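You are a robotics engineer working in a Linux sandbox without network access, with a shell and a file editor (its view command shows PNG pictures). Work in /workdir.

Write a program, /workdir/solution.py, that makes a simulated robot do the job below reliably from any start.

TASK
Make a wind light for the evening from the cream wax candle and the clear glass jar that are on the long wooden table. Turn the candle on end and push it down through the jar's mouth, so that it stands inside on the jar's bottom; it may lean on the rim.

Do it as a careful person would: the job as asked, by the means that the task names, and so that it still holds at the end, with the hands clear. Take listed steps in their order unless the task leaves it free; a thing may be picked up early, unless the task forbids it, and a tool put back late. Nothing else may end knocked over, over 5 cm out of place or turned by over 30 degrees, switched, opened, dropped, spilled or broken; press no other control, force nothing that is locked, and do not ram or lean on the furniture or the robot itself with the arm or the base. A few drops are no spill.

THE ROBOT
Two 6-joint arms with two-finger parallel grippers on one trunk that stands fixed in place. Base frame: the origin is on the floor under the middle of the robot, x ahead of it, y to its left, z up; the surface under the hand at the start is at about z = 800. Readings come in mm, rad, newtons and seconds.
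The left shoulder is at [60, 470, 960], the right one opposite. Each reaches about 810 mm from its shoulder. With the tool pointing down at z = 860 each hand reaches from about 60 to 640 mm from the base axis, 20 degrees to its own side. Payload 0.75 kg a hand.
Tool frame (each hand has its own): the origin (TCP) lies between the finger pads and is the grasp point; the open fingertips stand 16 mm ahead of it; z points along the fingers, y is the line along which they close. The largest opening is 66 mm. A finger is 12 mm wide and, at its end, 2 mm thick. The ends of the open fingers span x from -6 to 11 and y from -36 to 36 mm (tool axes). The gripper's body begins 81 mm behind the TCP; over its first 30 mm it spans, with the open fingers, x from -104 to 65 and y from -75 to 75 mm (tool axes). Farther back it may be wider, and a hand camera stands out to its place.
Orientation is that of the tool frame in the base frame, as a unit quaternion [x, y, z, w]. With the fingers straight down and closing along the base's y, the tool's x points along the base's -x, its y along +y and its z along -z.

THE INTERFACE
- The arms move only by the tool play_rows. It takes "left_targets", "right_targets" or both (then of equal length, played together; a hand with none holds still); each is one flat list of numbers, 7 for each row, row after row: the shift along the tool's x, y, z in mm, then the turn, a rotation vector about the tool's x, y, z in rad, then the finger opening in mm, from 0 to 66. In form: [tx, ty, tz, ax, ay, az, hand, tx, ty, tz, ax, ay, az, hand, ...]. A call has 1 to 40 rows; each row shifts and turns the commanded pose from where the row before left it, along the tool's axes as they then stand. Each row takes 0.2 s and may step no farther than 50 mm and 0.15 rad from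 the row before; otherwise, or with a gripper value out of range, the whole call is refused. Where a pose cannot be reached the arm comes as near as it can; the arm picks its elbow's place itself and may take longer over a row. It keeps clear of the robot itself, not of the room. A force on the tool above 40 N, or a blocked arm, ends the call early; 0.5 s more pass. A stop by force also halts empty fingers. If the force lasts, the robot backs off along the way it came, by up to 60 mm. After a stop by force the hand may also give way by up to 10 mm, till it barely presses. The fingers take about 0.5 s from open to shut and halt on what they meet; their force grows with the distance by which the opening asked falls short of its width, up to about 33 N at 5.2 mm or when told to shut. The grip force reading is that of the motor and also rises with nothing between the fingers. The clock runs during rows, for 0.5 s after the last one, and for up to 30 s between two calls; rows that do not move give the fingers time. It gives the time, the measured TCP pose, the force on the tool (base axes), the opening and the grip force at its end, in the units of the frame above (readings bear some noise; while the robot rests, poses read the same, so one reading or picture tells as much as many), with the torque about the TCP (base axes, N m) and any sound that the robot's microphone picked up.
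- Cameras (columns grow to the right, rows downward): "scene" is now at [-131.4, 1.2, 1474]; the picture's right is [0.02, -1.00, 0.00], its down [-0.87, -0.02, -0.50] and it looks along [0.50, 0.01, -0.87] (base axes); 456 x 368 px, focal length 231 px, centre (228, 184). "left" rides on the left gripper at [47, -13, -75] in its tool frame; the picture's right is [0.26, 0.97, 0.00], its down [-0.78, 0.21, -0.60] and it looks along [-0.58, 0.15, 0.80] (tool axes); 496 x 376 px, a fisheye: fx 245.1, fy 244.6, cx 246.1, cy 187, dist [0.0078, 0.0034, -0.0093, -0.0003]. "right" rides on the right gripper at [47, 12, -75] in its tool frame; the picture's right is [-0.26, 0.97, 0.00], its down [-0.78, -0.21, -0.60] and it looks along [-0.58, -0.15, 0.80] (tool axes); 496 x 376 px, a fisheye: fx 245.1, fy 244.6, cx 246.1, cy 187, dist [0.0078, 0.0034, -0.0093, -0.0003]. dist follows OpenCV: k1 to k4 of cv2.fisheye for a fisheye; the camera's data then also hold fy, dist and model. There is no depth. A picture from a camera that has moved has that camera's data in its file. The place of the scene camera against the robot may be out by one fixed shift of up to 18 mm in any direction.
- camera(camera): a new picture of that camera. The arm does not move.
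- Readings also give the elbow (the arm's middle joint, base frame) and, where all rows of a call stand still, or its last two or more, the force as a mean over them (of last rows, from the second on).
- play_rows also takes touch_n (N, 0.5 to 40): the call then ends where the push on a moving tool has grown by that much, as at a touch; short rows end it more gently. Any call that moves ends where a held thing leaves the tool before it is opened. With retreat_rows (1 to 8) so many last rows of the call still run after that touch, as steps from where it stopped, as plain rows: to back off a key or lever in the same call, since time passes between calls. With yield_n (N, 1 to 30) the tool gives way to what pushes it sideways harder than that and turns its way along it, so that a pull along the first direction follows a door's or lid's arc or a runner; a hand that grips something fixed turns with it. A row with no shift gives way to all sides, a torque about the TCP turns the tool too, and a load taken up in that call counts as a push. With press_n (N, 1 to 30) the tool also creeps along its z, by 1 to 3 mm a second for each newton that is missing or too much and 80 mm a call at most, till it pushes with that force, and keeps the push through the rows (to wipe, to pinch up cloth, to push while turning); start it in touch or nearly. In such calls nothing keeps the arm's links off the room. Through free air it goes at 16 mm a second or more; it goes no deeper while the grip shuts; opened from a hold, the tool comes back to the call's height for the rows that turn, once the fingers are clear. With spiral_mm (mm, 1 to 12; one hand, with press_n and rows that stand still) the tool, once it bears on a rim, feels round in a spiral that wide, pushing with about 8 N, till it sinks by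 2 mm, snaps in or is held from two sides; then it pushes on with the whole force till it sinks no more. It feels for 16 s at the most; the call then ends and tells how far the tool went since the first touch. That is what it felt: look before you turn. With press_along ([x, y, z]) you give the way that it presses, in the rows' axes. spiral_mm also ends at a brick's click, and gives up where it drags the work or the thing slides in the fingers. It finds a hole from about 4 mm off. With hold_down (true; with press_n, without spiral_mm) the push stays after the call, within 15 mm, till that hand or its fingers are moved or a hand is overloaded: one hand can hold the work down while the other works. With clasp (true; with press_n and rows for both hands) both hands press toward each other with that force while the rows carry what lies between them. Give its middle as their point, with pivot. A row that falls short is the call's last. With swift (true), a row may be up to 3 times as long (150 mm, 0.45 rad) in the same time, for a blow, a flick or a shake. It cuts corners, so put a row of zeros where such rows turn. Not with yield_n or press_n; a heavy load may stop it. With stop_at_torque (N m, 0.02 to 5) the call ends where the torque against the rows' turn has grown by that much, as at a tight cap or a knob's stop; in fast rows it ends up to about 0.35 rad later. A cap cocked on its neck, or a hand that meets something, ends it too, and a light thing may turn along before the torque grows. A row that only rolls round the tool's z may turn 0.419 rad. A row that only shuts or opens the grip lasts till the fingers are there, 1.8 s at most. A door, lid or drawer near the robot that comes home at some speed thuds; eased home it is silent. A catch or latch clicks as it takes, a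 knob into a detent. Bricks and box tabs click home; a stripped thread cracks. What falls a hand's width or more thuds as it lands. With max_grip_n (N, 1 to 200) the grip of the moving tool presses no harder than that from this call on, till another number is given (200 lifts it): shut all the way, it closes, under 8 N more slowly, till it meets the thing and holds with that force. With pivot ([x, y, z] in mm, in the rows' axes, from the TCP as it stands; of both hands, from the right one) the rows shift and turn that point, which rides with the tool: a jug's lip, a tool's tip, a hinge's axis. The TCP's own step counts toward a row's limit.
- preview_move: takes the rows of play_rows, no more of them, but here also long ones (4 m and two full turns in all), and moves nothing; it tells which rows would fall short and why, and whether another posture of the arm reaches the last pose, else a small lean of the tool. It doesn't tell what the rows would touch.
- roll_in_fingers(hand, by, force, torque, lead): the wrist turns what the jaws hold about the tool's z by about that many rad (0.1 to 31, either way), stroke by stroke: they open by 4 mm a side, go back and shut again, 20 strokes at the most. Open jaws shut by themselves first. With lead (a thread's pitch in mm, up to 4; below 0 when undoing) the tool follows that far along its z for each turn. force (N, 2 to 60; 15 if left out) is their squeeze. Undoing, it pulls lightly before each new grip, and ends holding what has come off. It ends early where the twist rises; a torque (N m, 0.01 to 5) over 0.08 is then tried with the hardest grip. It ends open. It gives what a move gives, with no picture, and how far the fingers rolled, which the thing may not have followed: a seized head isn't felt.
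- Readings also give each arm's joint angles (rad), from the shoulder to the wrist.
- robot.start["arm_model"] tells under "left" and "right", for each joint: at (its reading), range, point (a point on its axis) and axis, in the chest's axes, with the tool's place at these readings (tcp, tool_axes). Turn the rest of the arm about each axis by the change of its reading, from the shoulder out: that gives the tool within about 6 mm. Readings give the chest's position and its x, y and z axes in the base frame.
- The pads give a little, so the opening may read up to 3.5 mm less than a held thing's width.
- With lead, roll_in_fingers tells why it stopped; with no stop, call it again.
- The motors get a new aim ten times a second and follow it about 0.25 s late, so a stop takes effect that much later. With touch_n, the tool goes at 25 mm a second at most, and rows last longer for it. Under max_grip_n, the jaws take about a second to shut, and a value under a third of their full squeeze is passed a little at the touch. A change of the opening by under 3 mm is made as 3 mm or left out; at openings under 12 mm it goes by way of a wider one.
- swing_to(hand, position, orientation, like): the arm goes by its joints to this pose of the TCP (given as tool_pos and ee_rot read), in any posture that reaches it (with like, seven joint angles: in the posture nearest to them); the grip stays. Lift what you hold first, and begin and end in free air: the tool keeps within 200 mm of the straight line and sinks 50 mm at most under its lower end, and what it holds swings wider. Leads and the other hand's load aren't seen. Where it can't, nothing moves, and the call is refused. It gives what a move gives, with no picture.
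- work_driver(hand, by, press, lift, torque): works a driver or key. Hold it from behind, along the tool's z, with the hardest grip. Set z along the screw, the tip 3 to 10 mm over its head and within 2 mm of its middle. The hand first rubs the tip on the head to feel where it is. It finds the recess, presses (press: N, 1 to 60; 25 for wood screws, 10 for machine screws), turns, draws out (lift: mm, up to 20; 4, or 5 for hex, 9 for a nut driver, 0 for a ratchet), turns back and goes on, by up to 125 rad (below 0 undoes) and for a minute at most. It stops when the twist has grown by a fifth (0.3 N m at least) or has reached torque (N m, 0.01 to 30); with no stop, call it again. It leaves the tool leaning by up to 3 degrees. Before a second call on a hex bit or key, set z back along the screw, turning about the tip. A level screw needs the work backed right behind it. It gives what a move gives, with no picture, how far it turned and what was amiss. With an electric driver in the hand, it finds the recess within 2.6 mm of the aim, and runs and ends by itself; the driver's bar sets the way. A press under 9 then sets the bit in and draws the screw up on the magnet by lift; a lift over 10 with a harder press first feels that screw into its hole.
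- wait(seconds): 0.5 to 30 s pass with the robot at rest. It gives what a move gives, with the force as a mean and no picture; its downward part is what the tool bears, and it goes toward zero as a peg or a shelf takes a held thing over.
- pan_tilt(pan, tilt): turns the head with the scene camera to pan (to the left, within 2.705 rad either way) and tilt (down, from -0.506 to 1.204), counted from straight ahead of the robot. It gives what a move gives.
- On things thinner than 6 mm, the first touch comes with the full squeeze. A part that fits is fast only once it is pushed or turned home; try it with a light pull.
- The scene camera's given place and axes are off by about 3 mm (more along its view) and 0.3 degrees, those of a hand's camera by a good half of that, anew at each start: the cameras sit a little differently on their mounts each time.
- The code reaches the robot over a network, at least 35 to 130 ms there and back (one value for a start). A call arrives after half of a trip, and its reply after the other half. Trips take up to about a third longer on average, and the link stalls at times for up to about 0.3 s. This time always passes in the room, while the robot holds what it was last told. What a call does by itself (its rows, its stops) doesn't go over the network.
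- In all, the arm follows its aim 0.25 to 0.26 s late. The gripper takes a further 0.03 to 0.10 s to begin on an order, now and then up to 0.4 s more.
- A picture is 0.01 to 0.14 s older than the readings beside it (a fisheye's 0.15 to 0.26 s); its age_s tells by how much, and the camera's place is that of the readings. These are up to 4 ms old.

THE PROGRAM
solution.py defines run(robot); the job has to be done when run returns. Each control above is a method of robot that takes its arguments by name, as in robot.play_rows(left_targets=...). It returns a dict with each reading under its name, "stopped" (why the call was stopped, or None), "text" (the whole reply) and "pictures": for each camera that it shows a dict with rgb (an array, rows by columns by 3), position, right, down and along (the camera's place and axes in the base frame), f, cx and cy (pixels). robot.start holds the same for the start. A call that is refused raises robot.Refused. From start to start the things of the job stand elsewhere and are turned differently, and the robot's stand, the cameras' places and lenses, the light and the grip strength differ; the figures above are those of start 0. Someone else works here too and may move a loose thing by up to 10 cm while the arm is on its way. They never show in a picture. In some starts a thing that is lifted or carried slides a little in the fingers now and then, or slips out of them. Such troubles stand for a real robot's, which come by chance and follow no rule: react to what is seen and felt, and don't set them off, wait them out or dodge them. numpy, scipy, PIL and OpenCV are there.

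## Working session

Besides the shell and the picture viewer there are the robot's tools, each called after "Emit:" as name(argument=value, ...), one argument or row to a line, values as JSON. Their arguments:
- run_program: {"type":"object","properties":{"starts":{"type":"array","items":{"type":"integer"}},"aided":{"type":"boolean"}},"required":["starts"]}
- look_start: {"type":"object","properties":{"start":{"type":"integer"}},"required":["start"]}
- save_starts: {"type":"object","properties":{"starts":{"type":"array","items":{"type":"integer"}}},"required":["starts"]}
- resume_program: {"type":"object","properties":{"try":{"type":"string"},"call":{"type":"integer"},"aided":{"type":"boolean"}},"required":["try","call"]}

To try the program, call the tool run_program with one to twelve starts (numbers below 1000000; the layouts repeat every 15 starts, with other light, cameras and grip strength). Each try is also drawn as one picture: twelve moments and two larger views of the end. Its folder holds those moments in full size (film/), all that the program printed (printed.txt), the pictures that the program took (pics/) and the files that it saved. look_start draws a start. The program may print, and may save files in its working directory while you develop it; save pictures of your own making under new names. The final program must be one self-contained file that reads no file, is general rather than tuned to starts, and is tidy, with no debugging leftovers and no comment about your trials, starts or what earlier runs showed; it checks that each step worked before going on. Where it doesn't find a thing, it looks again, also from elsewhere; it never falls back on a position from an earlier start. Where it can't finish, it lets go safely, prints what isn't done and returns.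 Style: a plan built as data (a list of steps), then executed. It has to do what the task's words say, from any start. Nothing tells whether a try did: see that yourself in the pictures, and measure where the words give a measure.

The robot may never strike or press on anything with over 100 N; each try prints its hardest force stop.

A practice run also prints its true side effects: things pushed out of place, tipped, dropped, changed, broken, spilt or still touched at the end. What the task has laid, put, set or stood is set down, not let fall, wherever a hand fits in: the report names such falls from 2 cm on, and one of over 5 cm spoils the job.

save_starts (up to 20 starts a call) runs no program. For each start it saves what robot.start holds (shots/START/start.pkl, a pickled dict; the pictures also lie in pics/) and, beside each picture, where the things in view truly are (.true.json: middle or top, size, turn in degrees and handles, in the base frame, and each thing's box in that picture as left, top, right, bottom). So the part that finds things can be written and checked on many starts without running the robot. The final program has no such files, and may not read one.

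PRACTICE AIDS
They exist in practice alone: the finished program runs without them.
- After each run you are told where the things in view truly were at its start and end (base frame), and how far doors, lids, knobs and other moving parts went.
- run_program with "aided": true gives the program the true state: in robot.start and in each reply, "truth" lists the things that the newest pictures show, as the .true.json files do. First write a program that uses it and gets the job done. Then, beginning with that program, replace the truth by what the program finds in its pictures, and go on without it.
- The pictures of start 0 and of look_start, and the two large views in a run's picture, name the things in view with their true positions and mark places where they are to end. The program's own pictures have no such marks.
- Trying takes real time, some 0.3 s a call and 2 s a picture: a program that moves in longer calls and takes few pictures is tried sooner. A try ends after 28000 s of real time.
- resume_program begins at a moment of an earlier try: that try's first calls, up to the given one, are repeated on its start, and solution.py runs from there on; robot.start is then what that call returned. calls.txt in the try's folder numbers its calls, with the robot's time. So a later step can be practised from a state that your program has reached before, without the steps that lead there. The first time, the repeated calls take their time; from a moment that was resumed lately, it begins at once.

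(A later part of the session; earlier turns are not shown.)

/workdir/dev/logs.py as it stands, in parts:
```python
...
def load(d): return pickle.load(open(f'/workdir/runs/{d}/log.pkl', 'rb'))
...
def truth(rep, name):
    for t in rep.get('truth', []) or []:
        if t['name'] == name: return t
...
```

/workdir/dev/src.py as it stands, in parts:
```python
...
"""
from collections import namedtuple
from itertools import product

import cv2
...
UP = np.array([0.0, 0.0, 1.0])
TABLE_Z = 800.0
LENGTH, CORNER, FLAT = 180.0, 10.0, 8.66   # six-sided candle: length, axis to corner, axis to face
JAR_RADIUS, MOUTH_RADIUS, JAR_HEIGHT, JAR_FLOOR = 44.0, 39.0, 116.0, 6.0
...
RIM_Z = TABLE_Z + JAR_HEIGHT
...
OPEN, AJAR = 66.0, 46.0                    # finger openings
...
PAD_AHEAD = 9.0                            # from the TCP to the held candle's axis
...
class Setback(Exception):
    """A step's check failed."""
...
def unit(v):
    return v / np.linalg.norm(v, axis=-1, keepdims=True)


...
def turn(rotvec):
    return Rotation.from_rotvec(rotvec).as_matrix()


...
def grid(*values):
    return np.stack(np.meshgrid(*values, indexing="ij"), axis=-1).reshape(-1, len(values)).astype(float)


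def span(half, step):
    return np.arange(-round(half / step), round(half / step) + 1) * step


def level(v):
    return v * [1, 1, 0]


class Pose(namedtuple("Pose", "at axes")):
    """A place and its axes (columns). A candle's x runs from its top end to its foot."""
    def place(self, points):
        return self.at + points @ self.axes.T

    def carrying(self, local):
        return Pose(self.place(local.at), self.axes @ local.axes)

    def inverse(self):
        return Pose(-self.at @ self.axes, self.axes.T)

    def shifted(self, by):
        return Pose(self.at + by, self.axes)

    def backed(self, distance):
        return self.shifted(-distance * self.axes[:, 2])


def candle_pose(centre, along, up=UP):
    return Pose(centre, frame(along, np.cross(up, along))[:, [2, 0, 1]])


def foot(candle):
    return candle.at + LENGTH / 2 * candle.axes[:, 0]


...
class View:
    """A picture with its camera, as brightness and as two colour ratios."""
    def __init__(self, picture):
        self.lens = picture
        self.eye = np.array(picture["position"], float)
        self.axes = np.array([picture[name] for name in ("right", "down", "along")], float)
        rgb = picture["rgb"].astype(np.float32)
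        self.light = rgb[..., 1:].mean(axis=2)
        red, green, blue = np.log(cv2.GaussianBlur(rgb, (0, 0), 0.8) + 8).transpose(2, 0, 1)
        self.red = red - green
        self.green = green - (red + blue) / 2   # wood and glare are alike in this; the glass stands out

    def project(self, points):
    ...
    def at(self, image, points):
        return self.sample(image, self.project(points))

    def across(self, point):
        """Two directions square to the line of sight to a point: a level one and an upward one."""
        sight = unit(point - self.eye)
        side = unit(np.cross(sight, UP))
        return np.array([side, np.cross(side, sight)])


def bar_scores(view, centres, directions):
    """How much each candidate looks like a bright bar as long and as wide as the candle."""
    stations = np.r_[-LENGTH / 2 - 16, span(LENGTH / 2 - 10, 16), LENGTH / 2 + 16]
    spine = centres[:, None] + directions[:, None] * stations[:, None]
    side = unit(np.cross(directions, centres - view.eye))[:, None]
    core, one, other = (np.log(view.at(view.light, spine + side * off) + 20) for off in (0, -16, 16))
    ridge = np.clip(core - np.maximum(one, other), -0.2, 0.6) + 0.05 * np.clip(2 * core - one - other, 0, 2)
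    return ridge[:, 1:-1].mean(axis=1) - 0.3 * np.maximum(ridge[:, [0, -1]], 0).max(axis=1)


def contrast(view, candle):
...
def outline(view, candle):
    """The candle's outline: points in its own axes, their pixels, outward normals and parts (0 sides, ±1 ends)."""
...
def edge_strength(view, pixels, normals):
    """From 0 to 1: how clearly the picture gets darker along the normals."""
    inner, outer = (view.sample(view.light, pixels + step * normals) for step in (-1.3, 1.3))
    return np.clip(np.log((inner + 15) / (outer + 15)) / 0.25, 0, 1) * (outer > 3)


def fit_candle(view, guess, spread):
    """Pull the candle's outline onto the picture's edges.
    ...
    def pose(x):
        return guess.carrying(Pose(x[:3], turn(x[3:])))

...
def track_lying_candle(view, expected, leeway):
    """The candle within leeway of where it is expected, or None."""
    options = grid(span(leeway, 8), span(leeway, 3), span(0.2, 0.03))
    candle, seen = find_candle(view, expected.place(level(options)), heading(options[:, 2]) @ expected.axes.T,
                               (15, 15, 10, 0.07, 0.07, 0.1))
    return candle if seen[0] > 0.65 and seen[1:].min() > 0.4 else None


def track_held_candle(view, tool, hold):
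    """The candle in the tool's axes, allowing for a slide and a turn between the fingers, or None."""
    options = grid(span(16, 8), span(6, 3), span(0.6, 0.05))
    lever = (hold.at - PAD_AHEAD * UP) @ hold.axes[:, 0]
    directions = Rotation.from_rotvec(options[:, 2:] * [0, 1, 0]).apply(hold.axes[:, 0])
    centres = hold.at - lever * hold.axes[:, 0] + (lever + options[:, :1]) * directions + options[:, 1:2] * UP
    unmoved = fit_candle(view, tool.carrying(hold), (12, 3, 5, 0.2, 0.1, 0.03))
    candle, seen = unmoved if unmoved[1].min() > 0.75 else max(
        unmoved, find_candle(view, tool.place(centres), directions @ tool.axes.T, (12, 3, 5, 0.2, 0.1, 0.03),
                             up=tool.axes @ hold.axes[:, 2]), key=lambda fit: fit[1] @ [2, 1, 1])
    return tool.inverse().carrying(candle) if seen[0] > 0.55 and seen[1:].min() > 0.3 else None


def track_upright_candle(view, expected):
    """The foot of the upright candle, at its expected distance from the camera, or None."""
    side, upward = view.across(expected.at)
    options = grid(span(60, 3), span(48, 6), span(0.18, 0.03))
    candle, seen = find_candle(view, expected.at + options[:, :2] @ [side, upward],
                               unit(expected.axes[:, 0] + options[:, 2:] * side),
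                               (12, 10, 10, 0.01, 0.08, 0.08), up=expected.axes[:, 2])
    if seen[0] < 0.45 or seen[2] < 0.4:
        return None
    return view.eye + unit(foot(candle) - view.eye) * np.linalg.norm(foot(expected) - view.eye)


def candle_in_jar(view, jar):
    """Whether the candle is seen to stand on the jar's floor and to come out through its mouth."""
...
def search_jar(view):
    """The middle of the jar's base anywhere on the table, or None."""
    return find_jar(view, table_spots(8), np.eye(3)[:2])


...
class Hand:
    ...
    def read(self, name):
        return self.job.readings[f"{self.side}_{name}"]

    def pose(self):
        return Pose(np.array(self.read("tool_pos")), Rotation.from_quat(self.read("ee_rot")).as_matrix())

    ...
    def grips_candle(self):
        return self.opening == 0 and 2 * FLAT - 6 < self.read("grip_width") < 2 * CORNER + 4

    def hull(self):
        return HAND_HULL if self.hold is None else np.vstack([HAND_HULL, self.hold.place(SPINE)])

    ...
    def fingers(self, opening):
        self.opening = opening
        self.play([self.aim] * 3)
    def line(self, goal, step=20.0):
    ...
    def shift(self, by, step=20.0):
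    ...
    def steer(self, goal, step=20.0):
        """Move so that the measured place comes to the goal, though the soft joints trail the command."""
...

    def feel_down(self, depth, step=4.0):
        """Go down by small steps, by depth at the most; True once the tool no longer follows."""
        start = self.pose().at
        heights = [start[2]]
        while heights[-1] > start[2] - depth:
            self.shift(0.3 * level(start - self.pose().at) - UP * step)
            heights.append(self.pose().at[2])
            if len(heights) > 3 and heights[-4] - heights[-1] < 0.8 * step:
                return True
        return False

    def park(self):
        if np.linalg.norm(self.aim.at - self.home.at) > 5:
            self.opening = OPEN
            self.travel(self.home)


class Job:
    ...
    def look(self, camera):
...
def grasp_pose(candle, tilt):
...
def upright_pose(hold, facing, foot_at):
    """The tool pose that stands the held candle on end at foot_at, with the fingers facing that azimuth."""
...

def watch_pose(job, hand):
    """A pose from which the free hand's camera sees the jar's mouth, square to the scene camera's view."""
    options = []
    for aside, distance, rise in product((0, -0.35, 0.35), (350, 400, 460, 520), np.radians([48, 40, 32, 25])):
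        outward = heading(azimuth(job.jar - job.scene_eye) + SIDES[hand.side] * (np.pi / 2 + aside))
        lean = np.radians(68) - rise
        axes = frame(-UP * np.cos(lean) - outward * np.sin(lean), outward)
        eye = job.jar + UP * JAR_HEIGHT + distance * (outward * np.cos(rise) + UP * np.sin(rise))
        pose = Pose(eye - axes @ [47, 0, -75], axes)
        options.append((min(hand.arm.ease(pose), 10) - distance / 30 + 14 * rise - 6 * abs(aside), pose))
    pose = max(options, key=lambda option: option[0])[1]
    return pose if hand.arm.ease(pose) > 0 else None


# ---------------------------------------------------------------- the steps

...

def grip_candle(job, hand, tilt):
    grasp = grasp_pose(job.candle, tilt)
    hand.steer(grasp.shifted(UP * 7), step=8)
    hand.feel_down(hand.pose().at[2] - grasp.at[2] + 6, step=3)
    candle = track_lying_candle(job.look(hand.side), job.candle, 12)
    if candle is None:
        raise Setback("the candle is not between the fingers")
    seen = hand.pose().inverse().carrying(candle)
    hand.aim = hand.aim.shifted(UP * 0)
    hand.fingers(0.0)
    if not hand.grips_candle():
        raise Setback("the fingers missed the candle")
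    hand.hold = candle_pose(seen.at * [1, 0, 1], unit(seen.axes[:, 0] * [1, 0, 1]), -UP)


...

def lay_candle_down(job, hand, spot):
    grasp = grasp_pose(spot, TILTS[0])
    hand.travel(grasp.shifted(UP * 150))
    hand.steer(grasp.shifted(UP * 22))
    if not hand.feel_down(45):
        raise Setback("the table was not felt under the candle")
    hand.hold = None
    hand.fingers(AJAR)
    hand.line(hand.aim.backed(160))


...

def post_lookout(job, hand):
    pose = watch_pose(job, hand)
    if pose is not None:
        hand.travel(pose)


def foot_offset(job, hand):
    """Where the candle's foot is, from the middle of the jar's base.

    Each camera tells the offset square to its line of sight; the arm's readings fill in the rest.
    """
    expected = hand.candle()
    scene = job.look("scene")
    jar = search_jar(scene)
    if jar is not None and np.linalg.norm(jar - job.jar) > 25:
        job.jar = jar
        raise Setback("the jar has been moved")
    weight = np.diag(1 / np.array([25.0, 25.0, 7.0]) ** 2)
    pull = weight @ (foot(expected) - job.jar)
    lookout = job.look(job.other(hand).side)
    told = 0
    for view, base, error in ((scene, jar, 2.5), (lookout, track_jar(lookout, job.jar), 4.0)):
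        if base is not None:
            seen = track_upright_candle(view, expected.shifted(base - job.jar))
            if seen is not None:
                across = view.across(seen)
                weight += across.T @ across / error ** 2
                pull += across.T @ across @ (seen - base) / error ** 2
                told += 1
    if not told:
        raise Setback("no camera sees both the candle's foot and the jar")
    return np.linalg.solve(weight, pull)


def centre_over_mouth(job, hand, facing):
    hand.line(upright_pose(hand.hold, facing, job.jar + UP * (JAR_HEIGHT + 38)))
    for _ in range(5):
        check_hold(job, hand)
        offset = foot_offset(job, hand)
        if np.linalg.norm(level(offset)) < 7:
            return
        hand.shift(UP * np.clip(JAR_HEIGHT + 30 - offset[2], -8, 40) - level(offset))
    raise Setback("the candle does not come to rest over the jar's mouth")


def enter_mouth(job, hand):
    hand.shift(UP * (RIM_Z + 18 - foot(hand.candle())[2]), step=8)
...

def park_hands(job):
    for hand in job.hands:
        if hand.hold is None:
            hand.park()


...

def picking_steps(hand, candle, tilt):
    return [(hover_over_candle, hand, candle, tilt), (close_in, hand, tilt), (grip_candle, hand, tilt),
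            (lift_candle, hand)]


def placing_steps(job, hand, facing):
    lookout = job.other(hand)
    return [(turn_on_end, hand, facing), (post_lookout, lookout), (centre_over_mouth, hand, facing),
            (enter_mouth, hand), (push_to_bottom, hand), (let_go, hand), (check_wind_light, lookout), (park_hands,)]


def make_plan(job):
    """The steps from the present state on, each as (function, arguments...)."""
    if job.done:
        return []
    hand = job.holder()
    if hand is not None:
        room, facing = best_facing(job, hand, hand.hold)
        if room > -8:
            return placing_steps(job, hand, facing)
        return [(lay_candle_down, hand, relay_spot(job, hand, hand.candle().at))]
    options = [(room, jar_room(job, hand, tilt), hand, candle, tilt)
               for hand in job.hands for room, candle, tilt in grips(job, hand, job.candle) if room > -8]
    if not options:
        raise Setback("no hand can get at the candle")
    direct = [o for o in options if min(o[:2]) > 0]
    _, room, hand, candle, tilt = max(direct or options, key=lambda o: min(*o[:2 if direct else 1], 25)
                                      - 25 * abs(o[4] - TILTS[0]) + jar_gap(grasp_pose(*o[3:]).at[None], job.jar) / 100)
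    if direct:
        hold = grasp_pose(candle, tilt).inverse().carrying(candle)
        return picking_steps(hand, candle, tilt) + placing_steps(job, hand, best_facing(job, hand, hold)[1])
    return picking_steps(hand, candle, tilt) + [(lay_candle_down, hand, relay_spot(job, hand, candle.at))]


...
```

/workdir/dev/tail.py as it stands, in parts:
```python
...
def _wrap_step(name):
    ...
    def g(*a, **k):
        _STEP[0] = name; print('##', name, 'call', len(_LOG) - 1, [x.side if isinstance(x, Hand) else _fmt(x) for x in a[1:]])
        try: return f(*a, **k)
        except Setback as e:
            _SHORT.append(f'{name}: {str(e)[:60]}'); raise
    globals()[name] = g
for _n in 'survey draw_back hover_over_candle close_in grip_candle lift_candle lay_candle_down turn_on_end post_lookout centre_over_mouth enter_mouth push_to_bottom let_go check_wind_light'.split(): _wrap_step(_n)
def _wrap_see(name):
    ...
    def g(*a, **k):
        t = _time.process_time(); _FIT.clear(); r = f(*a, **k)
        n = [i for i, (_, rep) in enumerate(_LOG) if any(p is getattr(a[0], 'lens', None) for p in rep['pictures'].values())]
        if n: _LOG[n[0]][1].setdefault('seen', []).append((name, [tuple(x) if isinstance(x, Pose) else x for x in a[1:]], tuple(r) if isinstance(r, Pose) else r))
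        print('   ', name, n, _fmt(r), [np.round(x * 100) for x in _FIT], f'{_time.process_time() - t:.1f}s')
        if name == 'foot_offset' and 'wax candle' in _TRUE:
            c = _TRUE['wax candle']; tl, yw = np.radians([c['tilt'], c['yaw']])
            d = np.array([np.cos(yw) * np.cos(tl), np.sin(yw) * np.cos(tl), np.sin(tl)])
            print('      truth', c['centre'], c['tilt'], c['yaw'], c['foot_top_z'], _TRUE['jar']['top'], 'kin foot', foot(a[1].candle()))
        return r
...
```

View /workdir/pics/m.png

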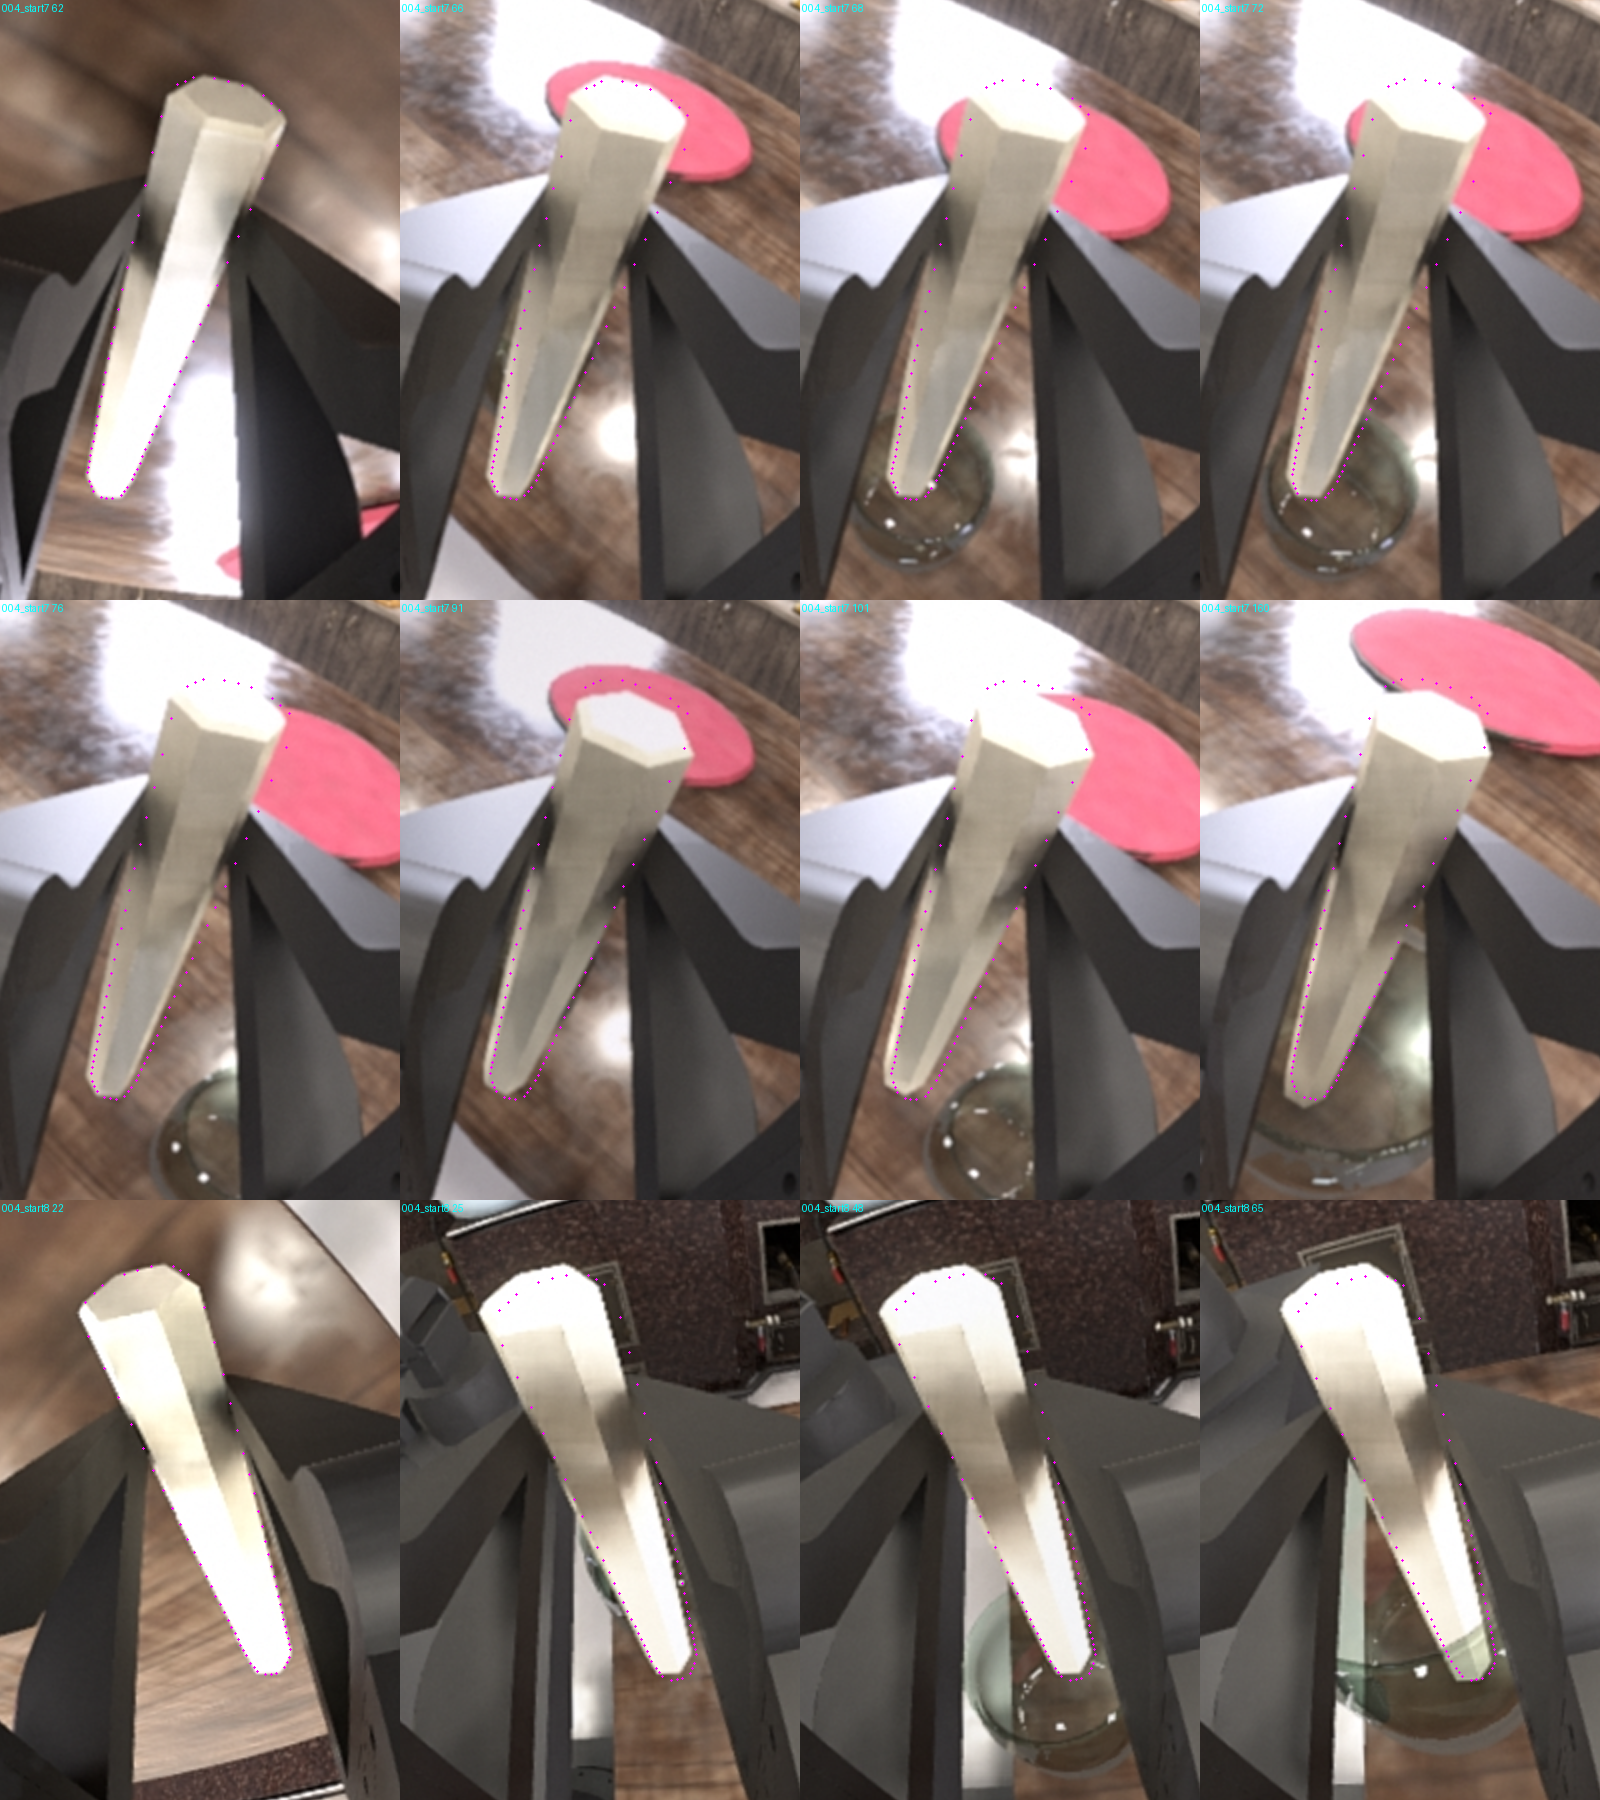

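```bash
cd /workdir && cp dev/src.py dev/src_v1.py && python - <<'EOF'
import re
s = open('dev/src.py').read()
def swap(start, end, new):
    global s
    a = s.index(start); b = s.index(end, a)
    s = s[:a] + new + s[b:]

s = s.replace("from collections import namedtuple\n", "from collections import namedtuple\nfrom copy import copy\n")
s = s.replace("""        rgb = picture["rgb"].astype(np.float32)
        self.light = rgb[..., 1:].mean(axis=2)
        red, green, blue = np.log(cv2.GaussianBlur(rgb, (0, 0), 0.8) + 8).transpose(2, 0, 1)
""", """        self.rgb = picture["rgb"].astype(np.float32)
        self.light = self.rgb[..., 1:].mean(axis=2)
        red, green, blue = np.log(cv2.GaussianBlur(self.rgb, (0, 0), 0.8) + 8).transpose(2, 0, 1)
""")
s = s.replace("""        return np.array([side, np.cross(side, sight)])

""", """        return np.array([side, np.cross(side, sight)])

    def since(self, earlier):
        \"\"\"This view, bright only where something paler than the table has come in since an earlier one like it.\"\"\"
        now, before = (cv2.GaussianBlur(view.rgb, (0, 0), 0.5) for view in (self, earlier))
        exposure = np.median((now + 5) / (before + 5), axis=(0, 1))
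        change = np.abs(now - np.minimum(before * exposure, 255)).max(axis=2)
        wood = np.median(self.at(self.light, grid(np.arange(280, 600, 10), span(250, 10), [TABLE_Z])))
        view = copy(self)
        view.light = 40 + 160 * np.clip((change - 8) / 30, 0, 1) * np.clip((self.light / wood - 1.15) / 0.5, 0, 1)
        return view

""", 1)

swap("def track_held_candle", "def track_upright_candle", '''def track_held_candle(view, tool, hold):
    """The candle in the tool's axes, allowing for a slide and a turn between the fingers, or None."""
    points, _, normals, parts = outline(view, tool.carrying(hold))
    along = hold.axes[:, 0]
    pinch = hold.at - (hold.at - PAD_AHEAD * UP) @ along * along
    options = grid(span(24, 1.5), span(2, 1), span(3, 3), span(0.5, 0.02))
    swings = turn(options[:, 3:] * [0, 1, 0])
    levers = hold.at - pinch + options[:, :1] * along
    centres, axes = pinch + options[:, :3] * [0, 1, 1] + (swings @ levers[..., None])[..., 0], swings @ hold.axes
    pixels = view.project(tool.place(centres[:, None] + points @ axes.transpose(0, 2, 1)))
    strength = np.maximum(*(edge_strength(view, pixels + step * normals, normals) for step in (-1, 1)))
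    seen = np.column_stack([strength[:, parts == part].mean(axis=1) for part in (0, -1, 1)])
    best = np.argmax(seen @ [2, 1, 1] - 0.08 * np.sqrt(np.abs(options) @ [1, 0.3, 1, 50]))
    return Pose(centres[best], axes[best]) if seen[best].min() > 0.7 else None


''')

swap("    def feel_down", "    def park", '''    def feel_down(self, depth, step):
        """Go on down by small steps, by depth at the most; True at a touch.

        A longer move down must come first, so that the joints' friction is already in the readings.
        """
        start, friction = self.pose().at, max(self.read("force")[2], 6.0)
        stalled = 0.0
        while self.pose().at[2] > start[2] - depth:
            before = self.pose().at
            self.shift(0.3 * level(start - before) - UP * step)
            stalled = stalled + step if before[2] - self.pose().at[2] < 0.4 * step else 0.0
            if stalled > 24 or stalled and self.read("force")[2] > friction + 3.5:
                return True
        return False

    def relax(self):
        """Take the push off whatever the tool bears on."""
        self.shift(UP * (self.pose().at[2] - self.aim.at[2]))

''')

swap("def watch_pose", "# ---------------------------------------------------------------- the steps", "")

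swap("def grip_candle", "def lay_candle_down", '''def reach_table(job, hand, tilt):
    """Feel for the table with the fingertips, then stand them just clear of it."""
    grasp = grasp_pose(job.candle, tilt)
    hand.steer(grasp.shifted(UP * 8), step=8)
    if hand.feel_down(hand.pose().at[2] - grasp.at[2] + 6, step=2):
        touch = hand.pose().at
        hand.shift(UP * 40)
        hand.shift(-UP * 28, step=10)
        hand.feel_down(hand.pose().at[2] - touch[2] - 2.5, step=1.5)


def grip_candle(job, hand):
    candle = track_lying_candle(job.look(hand.side), job.candle, 12) or job.candle
    seen = hand.pose().inverse().carrying(candle)
    hand.fingers(0.0)
    if not hand.grips_candle():
        raise Setback("the fingers missed the candle")
    hand.hold = candle_pose(seen.at * [1, 0, 1], unit(seen.axes[:, 0] * [1, 0, 1]), -UP)
    held, share = fit_candle(job.look(hand.side), hand.candle(), (4, 3, 3, 0.2, 0.04, 0.04))
    if share[0] > 0.6 and share[1:].min() > 0.5:
        hand.hold = hand.pose().inverse().carrying(held)


def check_hold(job, hand):
    """Measure how the candle sits in the fingers."""
    hand.hold = track_held_candle(job.look(hand.side), hand.pose(), hand.hold) or hand.hold


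def lift_candle(job, hand):
    hand.shift(UP * 55, step=10)
    check_hold(job, hand)
    hand.shift(UP * (RIM_Z + 40 - hand.pose().place(hand.hull())[:, 2].min()))


''')
s = s.replace("""    if not hand.feel_down(45):
        raise Setback("the table was not felt under the candle")
    hand.hold = None
""", """    if not hand.feel_down(45, step=2):
        raise Setback("the table was not felt under the candle")
    hand.relax()
    hand.hold = None
""")
swap("def post_lookout", "def park_hands", '''def foot_offset(job, hand):
    """Where the candle's foot is, from the middle of the jar's base.

    The scene camera tells the offset square to its line of sight; the arm's readings fill in the rest.
    """
    check_hold(job, hand)
    expected = hand.candle()
    scene = job.look("scene")
    jar = search_jar(scene)
    if jar is not None and np.linalg.norm(jar - job.jar) > 25:
        raise Setback("the jar has been moved")
    seen = track_upright_candle(scene.since(job.overview), expected)
    if seen is None:
        raise Setback("the candle's foot is not to be seen")
    weight = np.diag(1 / np.array([25.0, 25.0, 7.0]) ** 2)
    across = scene.across(seen)
    sight = across.T @ across / 2.5 ** 2
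    return np.linalg.solve(weight + sight, weight @ foot(expected) + sight @ seen) - job.jar


def centre_over_mouth(job, hand, facing):
    hand.line(upright_pose(hand.hold, facing, job.jar + UP * (JAR_HEIGHT + 55)))
    for _ in range(5):
        offset = foot_offset(job, hand)
        if np.linalg.norm(level(offset)) < 6:
            return
        hand.shift(UP * np.clip(JAR_HEIGHT + 50 - offset[2], 0, 40) - level(offset))
    raise Setback("the candle does not come to rest over the jar's mouth")


def enter_mouth(job, hand):
    hand.lower_foot(RIM_Z + 16)
    if hand.feel_down(foot(hand.candle())[2] - RIM_Z + 22, step=4):
        raise Setback("the candle met the jar's rim")
    offset = level(foot_offset(job, hand))
    if np.linalg.norm(offset) > MOUTH_RADIUS - CORNER:
        raise Setback("the candle is not in the jar's mouth")
    hand.shift(-0.7 * offset)


def push_to_bottom(job, hand):
    floor = TABLE_Z + JAR_FLOOR
    hand.lower_foot(floor + 20)
    if not hand.feel_down(foot(hand.candle())[2] - floor + 22, step=4):
        raise Setback("the jar's bottom was not felt")
    check_hold(job, hand)
    if abs(foot(hand.candle())[2] - floor) > 20:
        raise Setback("the candle stopped short of the jar's bottom")


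def let_go(job, hand):
    hand.relax()
    hand.hold = None
    hand.fingers(OPEN)
    hand.line(hand.aim.backed(30).shifted(UP * 130), step=15)


def check_wind_light(job):
    park_hands(job)
    scene = job.look("scene")
    jar = search_jar(scene)
    if jar is None or not candle_in_jar(scene.since(job.overview), jar):
        raise Setback("the candle is not seen standing in the jar")
    job.done = True


''')
s = s.replace('''    def relax(self):''', '''    def lower_foot(self, height):
        """Bring the held candle's foot straight down to a height, or at most 8 mm short of it."""
        start = self.pose().at
        for _ in range(4):
            above = foot(self.candle())[2] - height
            if above > 8:
                self.shift(level(start - self.pose().at) - UP * above, step=8)

    def relax(self):''')
swap("def picking_steps", "def make_plan", '''def picking_steps(hand, candle, tilt):
    return [(hover_over_candle, hand, candle, tilt), (close_in, hand, tilt), (reach_table, hand, tilt),
            (grip_candle, hand), (lift_candle, hand)]


def placing_steps(hand, facing):
    return [(turn_on_end, hand, facing), (centre_over_mouth, hand, facing), (enter_mouth, hand),
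            (push_to_bottom, hand), (let_go, hand), (check_wind_light,)]


''')
s = s.replace("placing_steps(job, hand, ", "placing_steps(hand, ")
open('dev/src.py', 'w').write(s)
t = open('dev/tail.py').read()
t = t.replace("close_in grip_candle", "close_in reach_table grip_candle").replace(" post_lookout", "")
t = t.replace("_SHORT.append(f'{name}: {str(e)[:60]}')", "_SHORT.append(f'{name}: {str(e)[:75]}')")
t = t.replace("n = [i for i, (_, rep) in enumerate(_LOG) if any(p is getattr(a[0], 'lens', None)", "n = [i for i, (_, rep) in enumerate(_LOG) if any(p is getattr(a[0], 'lens', None)")
open('dev/tail.py', 'w').write(t)
EOF
cat > dev/t7.py <<'EOF'
import sys, time; sys.path.insert(0, '/workdir/dev')
from show import *
np.set_printoptions(precision=1, suppress=True, linewidth=200)
for d in sys.argv[1:]:
    log = logs.load(d); ref = None
    b = View([rep['pictures']['scene'] for tag, rep in log if tag == 'survey' and 'scene' in rep['pictures']][0])
    jar = search_jar(b); tj = np.array(logs.truth(log[4][1], 'jar')['top']) - UP * 6
    for n, (tag, rep) in enumerate(log):
        for name, a, r in rep.get('seen', []):
            if name == 'track_held_candle':
                if tag == 'lift_candle': ref = Pose(*r); print(d, 'ref', ref.at, ref.axes[:, 0] * 100)
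                tool = Pose(*a[0])
                h = track_held_candle(View(list(rep['pictures'].values())[0]), tool, ref)
                ref = h or ref; hs = 'None' if h is None else f'{h.at} {h.axes[:, 0] * 100}'
            if name == 'track_upright_candle' and 'scene' in rep['pictures']:
                v = View(rep['pictures']['scene']); e = tool.carrying(ref)
                seen = track_upright_candle(v.since(b), e)
                c = logs.truth(rep, 'wax candle'); tl, yw = np.radians([c['tilt'], c['yaw']])
                tf = np.array(c['centre']) + 90 * np.array([np.cos(yw) * np.cos(tl), np.sin(yw) * np.cos(tl), -np.sin(tl)])
                if seen is None: print(n, hs, 'none'); continue
                w = np.diag(1 / np.array([25.0, 25.0, 7.0]) ** 2); ac = v.across(seen); sg = ac.T @ ac / 2.5 ** 2
                off = np.linalg.solve(w + sg, w @ foot(e) + sg @ seen) - jar
                print(n, hs, 'off', off, 'err', off - (tf - tj), 'kin err', foot(e) - jar - (tf - tj))
            if name == 'candle_in_jar' and 'scene' in rep['pictures']:
                v = View(rep['pictures']['scene']); print(n, tag, 'in jar', candle_in_jar(v.since(b), a[0]))
EOF
python dev/t7.py 004_start0 004_start1 004_start7 004_start8
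```

```text
4 survey in jar False
22 survey in jar False
004_start0 ref [-58.9  -0.8  23.3] [-96.6  -2.5  25.8]
49 [-57.4  -1.8  22.9] [-96.6  -2.5  25.8] off [ -9.5  -2.7 164.3] err [-2.  -0.3  0.3] kin err [ 0.5 -0.3  0.5]
53 [-57.4  -1.8  22.9] [-96.6  -2.5  25.8] off [ -3.6   1.6 155.8] err [-1.2 -0.9 -0.2] kin err [ 1.4 -0.8 -0. ]
67 [-57.4  -1.8  22.9] [-96.6  -2.5  25.8] off [-4.8  2.  91.3] err [-3.6 -0.   3.3] kin err [3.2 1.4 3.8]
82 check_wind_light in jar True
4 survey in jar False
004_start1 ref [-57.6  -1.6  19.9] [-96.7   0.5  25.5]
28 None off [ 13.3 -11.8 145.9] err [ 3.9  1.7 -2.2] kin err [-13.7  14.2  -3.5]
32 None off [ 61.1  18.6 152.2] err [ 1.5  1.2 -1.8] kin err [-13.3  12.8  -3. ]
36 None off [ 35.2  11.7 131.7] err [ 1.2 -0.3 -1.3] kin err [-15.1  12.3  -2.5]
51 None off [ 24.9 -42.5 153.6] err [ 4.   1.7 -3.1] kin err [-15.4  11.7  -4.8]
55 [-58.8  -0.6  21.5] [-96.2   0.5  27.5] off [ 18.7   8.8 135.9] err [ 6.3  3.3 -3.8] kin err [-14.1  11.   -5.6]
70 [-57.3  -0.6  21.1] [-96.2   0.5  27.5] off [16.6  8.8 71.9] err [ 4.   1.9 -2.8] kin err [-15.5  10.3  -4.3]
83 check_wind_light in jar True
4 survey in jar False
004_start7 ref [-53.6   0.8  24.7] [-95.5   0.5  29.7]
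43 survey in jar False
004_start7 ref [-58.5  -0.3  22. ] [-97.6   0.9  21.5]
69 None off [-10.7   9.7 156.1] err [-6.6 -2.3  5.1] kin err [ -1.  -12.2   5.1]
73 None off [  2.8  14.5 148. ] err [-7.  -3.5  5.9] kin err [ -2.  -12.3   6. ]
77 None off [ 63.7  36.1 150. ] err [-7.2 -2.9  4.9] kin err [ -0.9 -11.4   5.1]
81 None off [  0.6  11.2 133.1] err [-6.4 -1.9  5.1] kin err [ -0.5 -12.3   5.1]
85 [-58.5  -1.3  22. ] [-97.6   0.9  21.5] off [ -5.2   1.2 140.8] err [-7.3 -3.4  5.7] kin err [ -1.7 -14.1   5.7]
94 None off [-10.8  10.2 154.7] err [-4.2  2.7  4.6] kin err [ -0.5 -10.8   4.3]
98 [-59.4  -1.2  21.8] [-96.7   0.9  25.4] off [  0.    4.  146.2] err [-4.4  2.5  5.2] kin err [ -0.2 -10.8   4.9]
102 None off [ 54.8  27.7 153.1] err [-6.7  2.2  4.1] kin err [ -0.8 -10.7   4.1]
106 None off [ 20.   -3.3 135. ] err [-7.  -0.9  5. ] kin err [ -2.2 -14.4   4.8]
110 [-59.4  -2.2  18.8] [-96.7   0.9  25.4] off [  1.4  -2.4 147.6] err [-6.6  0.6  5.6] kin err [ -2.4 -10.5   5.5]
119 [-57.6  -2.3  16.5] [-96.2   0.9  27.4] off [-13.5  10.  159. ] err [-8.5  1.   8. ] kin err [-3.1 -9.   8. ]
123 None off [ 33.1  17.4 152.1] err [-8.9  0.4  7.1] kin err [-3.6 -9.2  7.2]
131 [-57.6  -2.3  16.5] [-96.2   0.9  27.4] off [-10.9  10.7 157.6] err [-8.9 -0.3  7.6] kin err [ -2.2 -10.1   7.8]
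135 [-57.6  -2.3  16.5] [-96.2   0.9  27.4] off [ -3.6   2.5 150.2] err [-7.6  0.5  7.2] kin err [-2.  -9.3  7.3]
149 [-57.6  -2.3  16.5] [-96.2   0.9  27.4] off [ 1.1  0.7 93. ] err [-4.2  1.1  7. ] kin err [ 2.  -7.3  7.2]
164 check_wind_light in jar True
4 survey in jar False
004_start8 ref [-54.4  -0.3  24.4] [-96.2  -0.3  27.4]
29 [-51.5  -1.3  23.6] [-96.2  -0.3  27.4] off [ 11.5   5.9 159.2] err [-4.2  9.5 -9.9] kin err [-14.3  -2.2 -10.9]
33 [-52.9  -2.3  27. ] [-96.2  -0.3  27.4] off [  3.9   5.2 137.1] err [ -4.3   6.1 -10.9] kin err [-15.4  -2.  -11.8]
49 [-52.9  -2.3  27. ] [-96.2  -0.3  27.4] off [ 4.   5.7 94.3] err [-6.7  7.4 -8.8] kin err [-16.3   2.5  -9.4]
69 check_wind_light in jar True
```

```bash
cd /workdir && python - <<'EOF'
s = open('dev/src.py').read()
s = s.replace("""    options = grid(span(24, 1.5), span(2, 1), span(3, 3), span(0.5, 0.02))
    swings = turn(options[:, 3:] * [0, 1, 0])
""", """    options = grid(span(24, 1), span(2, 1), span(0.5, 0.0125))
    swings = turn(options[:, 2:] * [0, 1, 0])
""").replace("pinch + options[:, :3] * [0, 1, 1] +", "pinch + options * [0, 1, 0] +").replace("np.abs(options) @ [1, 0.3, 1, 50]", "np.abs(options) @ [1, 0.3, 50]")
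open('dev/src.py', 'w').write(s)
EOF
cat dev/src.py dev/tail.py > solution.py
```

```text
(no output)
```

Emit:
run_program(
  starts=[0,1,2,3,4,5,6,7,8,9,10,11],
  aided=true,
)

```text
start 0: the program ran to its end; ended at 76 s after 65 calls; force stops 0; side effects: none; picture: runs/009_start0/film.png
truly, at the start (base frame, mm): wax candle middle [295.0, -161.0, 809.0], turned 92.0 degrees; jar top [414.0, 71.0, 806.0], turned 177.0 degrees; preserving jar middle [414.0, 71.0, 858.0], turned 177.0 degrees; quilted pot pad middle [690.0, -215.0, 807.0]
truly, at the end (base frame, mm): wax candle middle [416.0, 70.0, 896.0], turned -67.0 degrees; jar top [414.0, 71.0, 806.0], turned 177.0 degrees; preserving jar middle [414.0, 71.0, 858.0], turned 177.0 degrees
[] The candle stands in the jar.

start 1: the program ran to its end; ended at 107 s after 83 calls; force stops 0; side effects: none; picture: runs/009_start1/film.png
truly, at the start (base frame, mm): wax candle middle [440.0, 45.0, 809.0], turned 79.0 degrees; jar top [561.0, 269.0, 806.0], turned -159.0 degrees; preserving jar middle [561.0, 269.0, 858.0], turned -159.0 degrees; quilted pot pad middle [690.0, -165.0, 807.0]
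truly, at the end (base frame, mm): wax candle middle [566.0, 267.0, 896.0], turned 83.0 degrees; jar top [561.0, 269.0, 806.0], turned -159.0 degrees; preserving jar middle [561.0, 269.0, 858.0], turned -159.0 degrees
['close_in: the candle has gone from under the hand'] The candle stands in the jar.

start 2: the program ran to its end; ended at 81 s after 71 calls; force stops 0; side effects: none; picture: runs/009_start2/film.png
truly, at the start (base frame, mm): wax candle middle [360.0, -98.0, 809.0], turned -116.0 degrees; jar top [408.0, 77.0, 806.0], turned 56.0 degrees; preserving jar middle [408.0, 77.0, 858.0], turned 56.0 degrees; quilted pot pad middle [690.0, -165.0, 807.0]
truly, at the end (base frame, mm): wax candle middle [415.0, 80.0, 896.0], turned -139.0 degrees; jar top [408.0, 77.0, 806.0], turned 56.0 degrees; preserving jar middle [408.0, 77.0, 858.0], turned 56.0 degrees
[] The candle stands in the jar.

start 3: the program ran to its end; ended at 144 s after 126 calls; force stops 0; side effects: none; picture: runs/009_start3/film.png
truly, at the start (base frame, mm): wax candle middle [404.0, -271.0, 809.0], turned 26.0 degrees; jar top [424.0, -132.0, 806.0], turned 97.0 degrees; preserving jar middle [424.0, -132.0, 858.0], turned 97.0 degrees
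truly, at the end (base frame, mm): wax candle middle [424.0, -132.0, 896.0], turned 115.0 degrees; jar top [424.0, -132.0, 806.0], turned 96.0 degrees; preserving jar middle [424.0, -132.0, 858.0], turned 96.0 degrees
['lift_candle: the candle slipped out of the fingers', 'close_in: the candle has gone from under the hand', 'close_in: the candle has gone from under the hand', 'close_in: the candle has gone from under the hand'] The candle stands in the jar.

start 4: the program ran to its end; ended at 79 s after 71 calls; force stops 0; side effects: none; picture: runs/009_start4/film.png
truly, at the start (base frame, mm): wax candle middle [497.0, -232.0, 809.0], turned 63.0 degrees; jar top [424.0, 26.0, 806.0], turned -58.0 degrees; preserving jar middle [424.0, 26.0, 858.0], turned -58.0 degrees
truly, at the end (base frame, mm): wax candle middle [432.0, 31.0, 896.0], turned -32.0 degrees; jar top [424.0, 26.0, 806.0], turned -58.0 degrees
[] The candle stands in the jar.

start 5: the program ran to its end; ended at 65 s after 59 calls; force stops 0; side effects: none; picture: runs/009_start5/film.png
truly, at the start (base frame, mm): wax candle middle [415.0, -250.0, 809.0], turned -164.0 degrees; jar top [346.0, -25.0, 806.0], turned -97.0 degrees; preserving jar middle [346.0, -25.0, 858.0], turned -97.0 degrees
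truly, at the end (base frame, mm): wax candle middle [352.0, -22.0, 896.0], turned -133.0 degrees; jar top [346.0, -25.0, 806.0], turned -97.0 degrees
[] The candle stands in the jar.

start 6: the program ran to its end; ended at 84 s after 76 calls; force stops 0; side effects: none; picture: runs/009_start6/film.png
truly, at the start (base frame, mm): wax candle middle [356.0, -208.0, 809.0], turned -74.0 degrees; jar top [385.0, 110.0, 806.0], turned -124.0 degrees; preserving jar middle [385.0, 110.0, 858.0], turned -124.0 degrees; quilted pot pad middle [690.0, -165.0, 807.0]
truly, at the end (base frame, mm): wax candle middle [385.0, 111.0, 896.0], turned -120.0 degrees; jar top [385.0, 110.0, 806.0], turned -124.0 degrees; preserving jar middle [385.0, 110.0, 858.0], turned -124.0 degrees
[] The candle stands in the jar.

start 7: the program ran to its end; ended at 164 s after 144 calls; force stops 0; side effects: none; picture: runs/009_start7/film.png
truly, at the start (base frame, mm): wax candle middle [402.0, -138.0, 809.0], turned -113.0 degrees; jar top [483.0, 297.0, 806.0], turned -92.0 degrees; preserving jar middle [483.0, 297.0, 858.0], turned -92.0 degrees; quilted pot pad middle [690.0, -165.0, 807.0]
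truly, at the end (base frame, mm): wax candle middle [492.0, 297.0, 896.0], turned 131.0 degrees; jar top [483.0, 297.0, 806.0], turned -92.0 degrees; preserving jar middle [483.0, 297.0, 858.0], turned -92.0 degrees
['lift_candle: the candle slipped out of the fingers'] The candle stands in the jar.

start 8: the program ran to its end; ended at 88 s after 78 calls; force stops 0; side effects: none; picture: runs/009_start8/film.png
truly, at the start (base frame, mm): wax candle middle [294.0, -21.0, 809.0], turned 58.0 degrees; jar top [264.0, 203.0, 806.0], turned -100.0 degrees; preserving jar middle [264.0, 203.0, 858.0], turned -100.0 degrees; quilted pot pad middle [690.0, -165.0, 807.0]
truly, at the end (base frame, mm): wax candle middle [271.0, 201.0, 896.0], turned 156.0 degrees; jar top [264.0, 203.0, 806.0], turned -100.0 degrees; preserving jar middle [264.0, 203.0, 858.0], turned -100.0 degrees
[] The candle stands in the jar.

start 9: the program ran to its end; ended at 83 s after 68 calls; force stops 0; side effects: none; picture: runs/009_start9/film.png
truly, at the start (base frame, mm): wax candle middle [433.0, -160.0, 809.0], turned 103.0 degrees; jar top [320.0, 48.0, 806.0], turned 12.0 degrees; preserving jar middle [320.0, 48.0, 858.0], turned 12.0 degrees; quilted pot pad middle [690.0, -115.0, 807.0]
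truly, at the end (base frame, mm): wax candle middle [325.0, 54.0, 896.0], turned -77.0 degrees; jar top [320.0, 48.0, 806.0], turned 12.0 degrees
[] The candle stands in the jar.

start 10: the program ran to its end; ended at 143 s after 131 calls; force stops 0; side effects: none; picture: runs/009_start10/film.png
truly, at the start (base frame, mm): wax candle middle [428.0, -222.0, 809.0], turned 156.0 degrees; jar top [447.0, 115.0, 806.0], turned -164.0 degrees; preserving jar middle [447.0, 115.0, 858.0], turned -164.0 degrees; quilted pot pad middle [690.0, -165.0, 807.0]
truly, at the end (base frame, mm): wax candle middle [458.0, 122.0, 896.0], turned 85.0 degrees; jar top [447.0, 115.0, 806.0], turned -164.0 degrees; preserving jar middle [447.0, 115.0, 858.0], turned -164.0 degrees
['lift_candle: the candle slipped out of the fingers', 'lift_candle: the candle slipped out of the fingers'] The candle stands in the jar.

start 11: the program ran to its end; ended at 76 s after 69 calls; force stops 0; side effects: none; picture: runs/009_start11/film.png
truly, at the start (base frame, mm): wax candle middle [429.0, -307.0, 809.0], turned -97.0 degrees; jar top [317.0, -59.0, 806.0], turned -125.0 degrees; preserving jar middle [317.0, -59.0, 858.0], turned -125.0 degrees; quilted pot pad middle [690.0, -165.0, 807.0]
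truly, at the end (base frame, mm): wax candle middle [322.0, -58.0, 896.0], turned -130.0 degrees; jar top [317.0, -59.0, 806.0], turned -125.0 degrees; preserving jar middle [317.0, -59.0, 858.0], turned -125.0 degrees
[] The candle stands in the jar.
```

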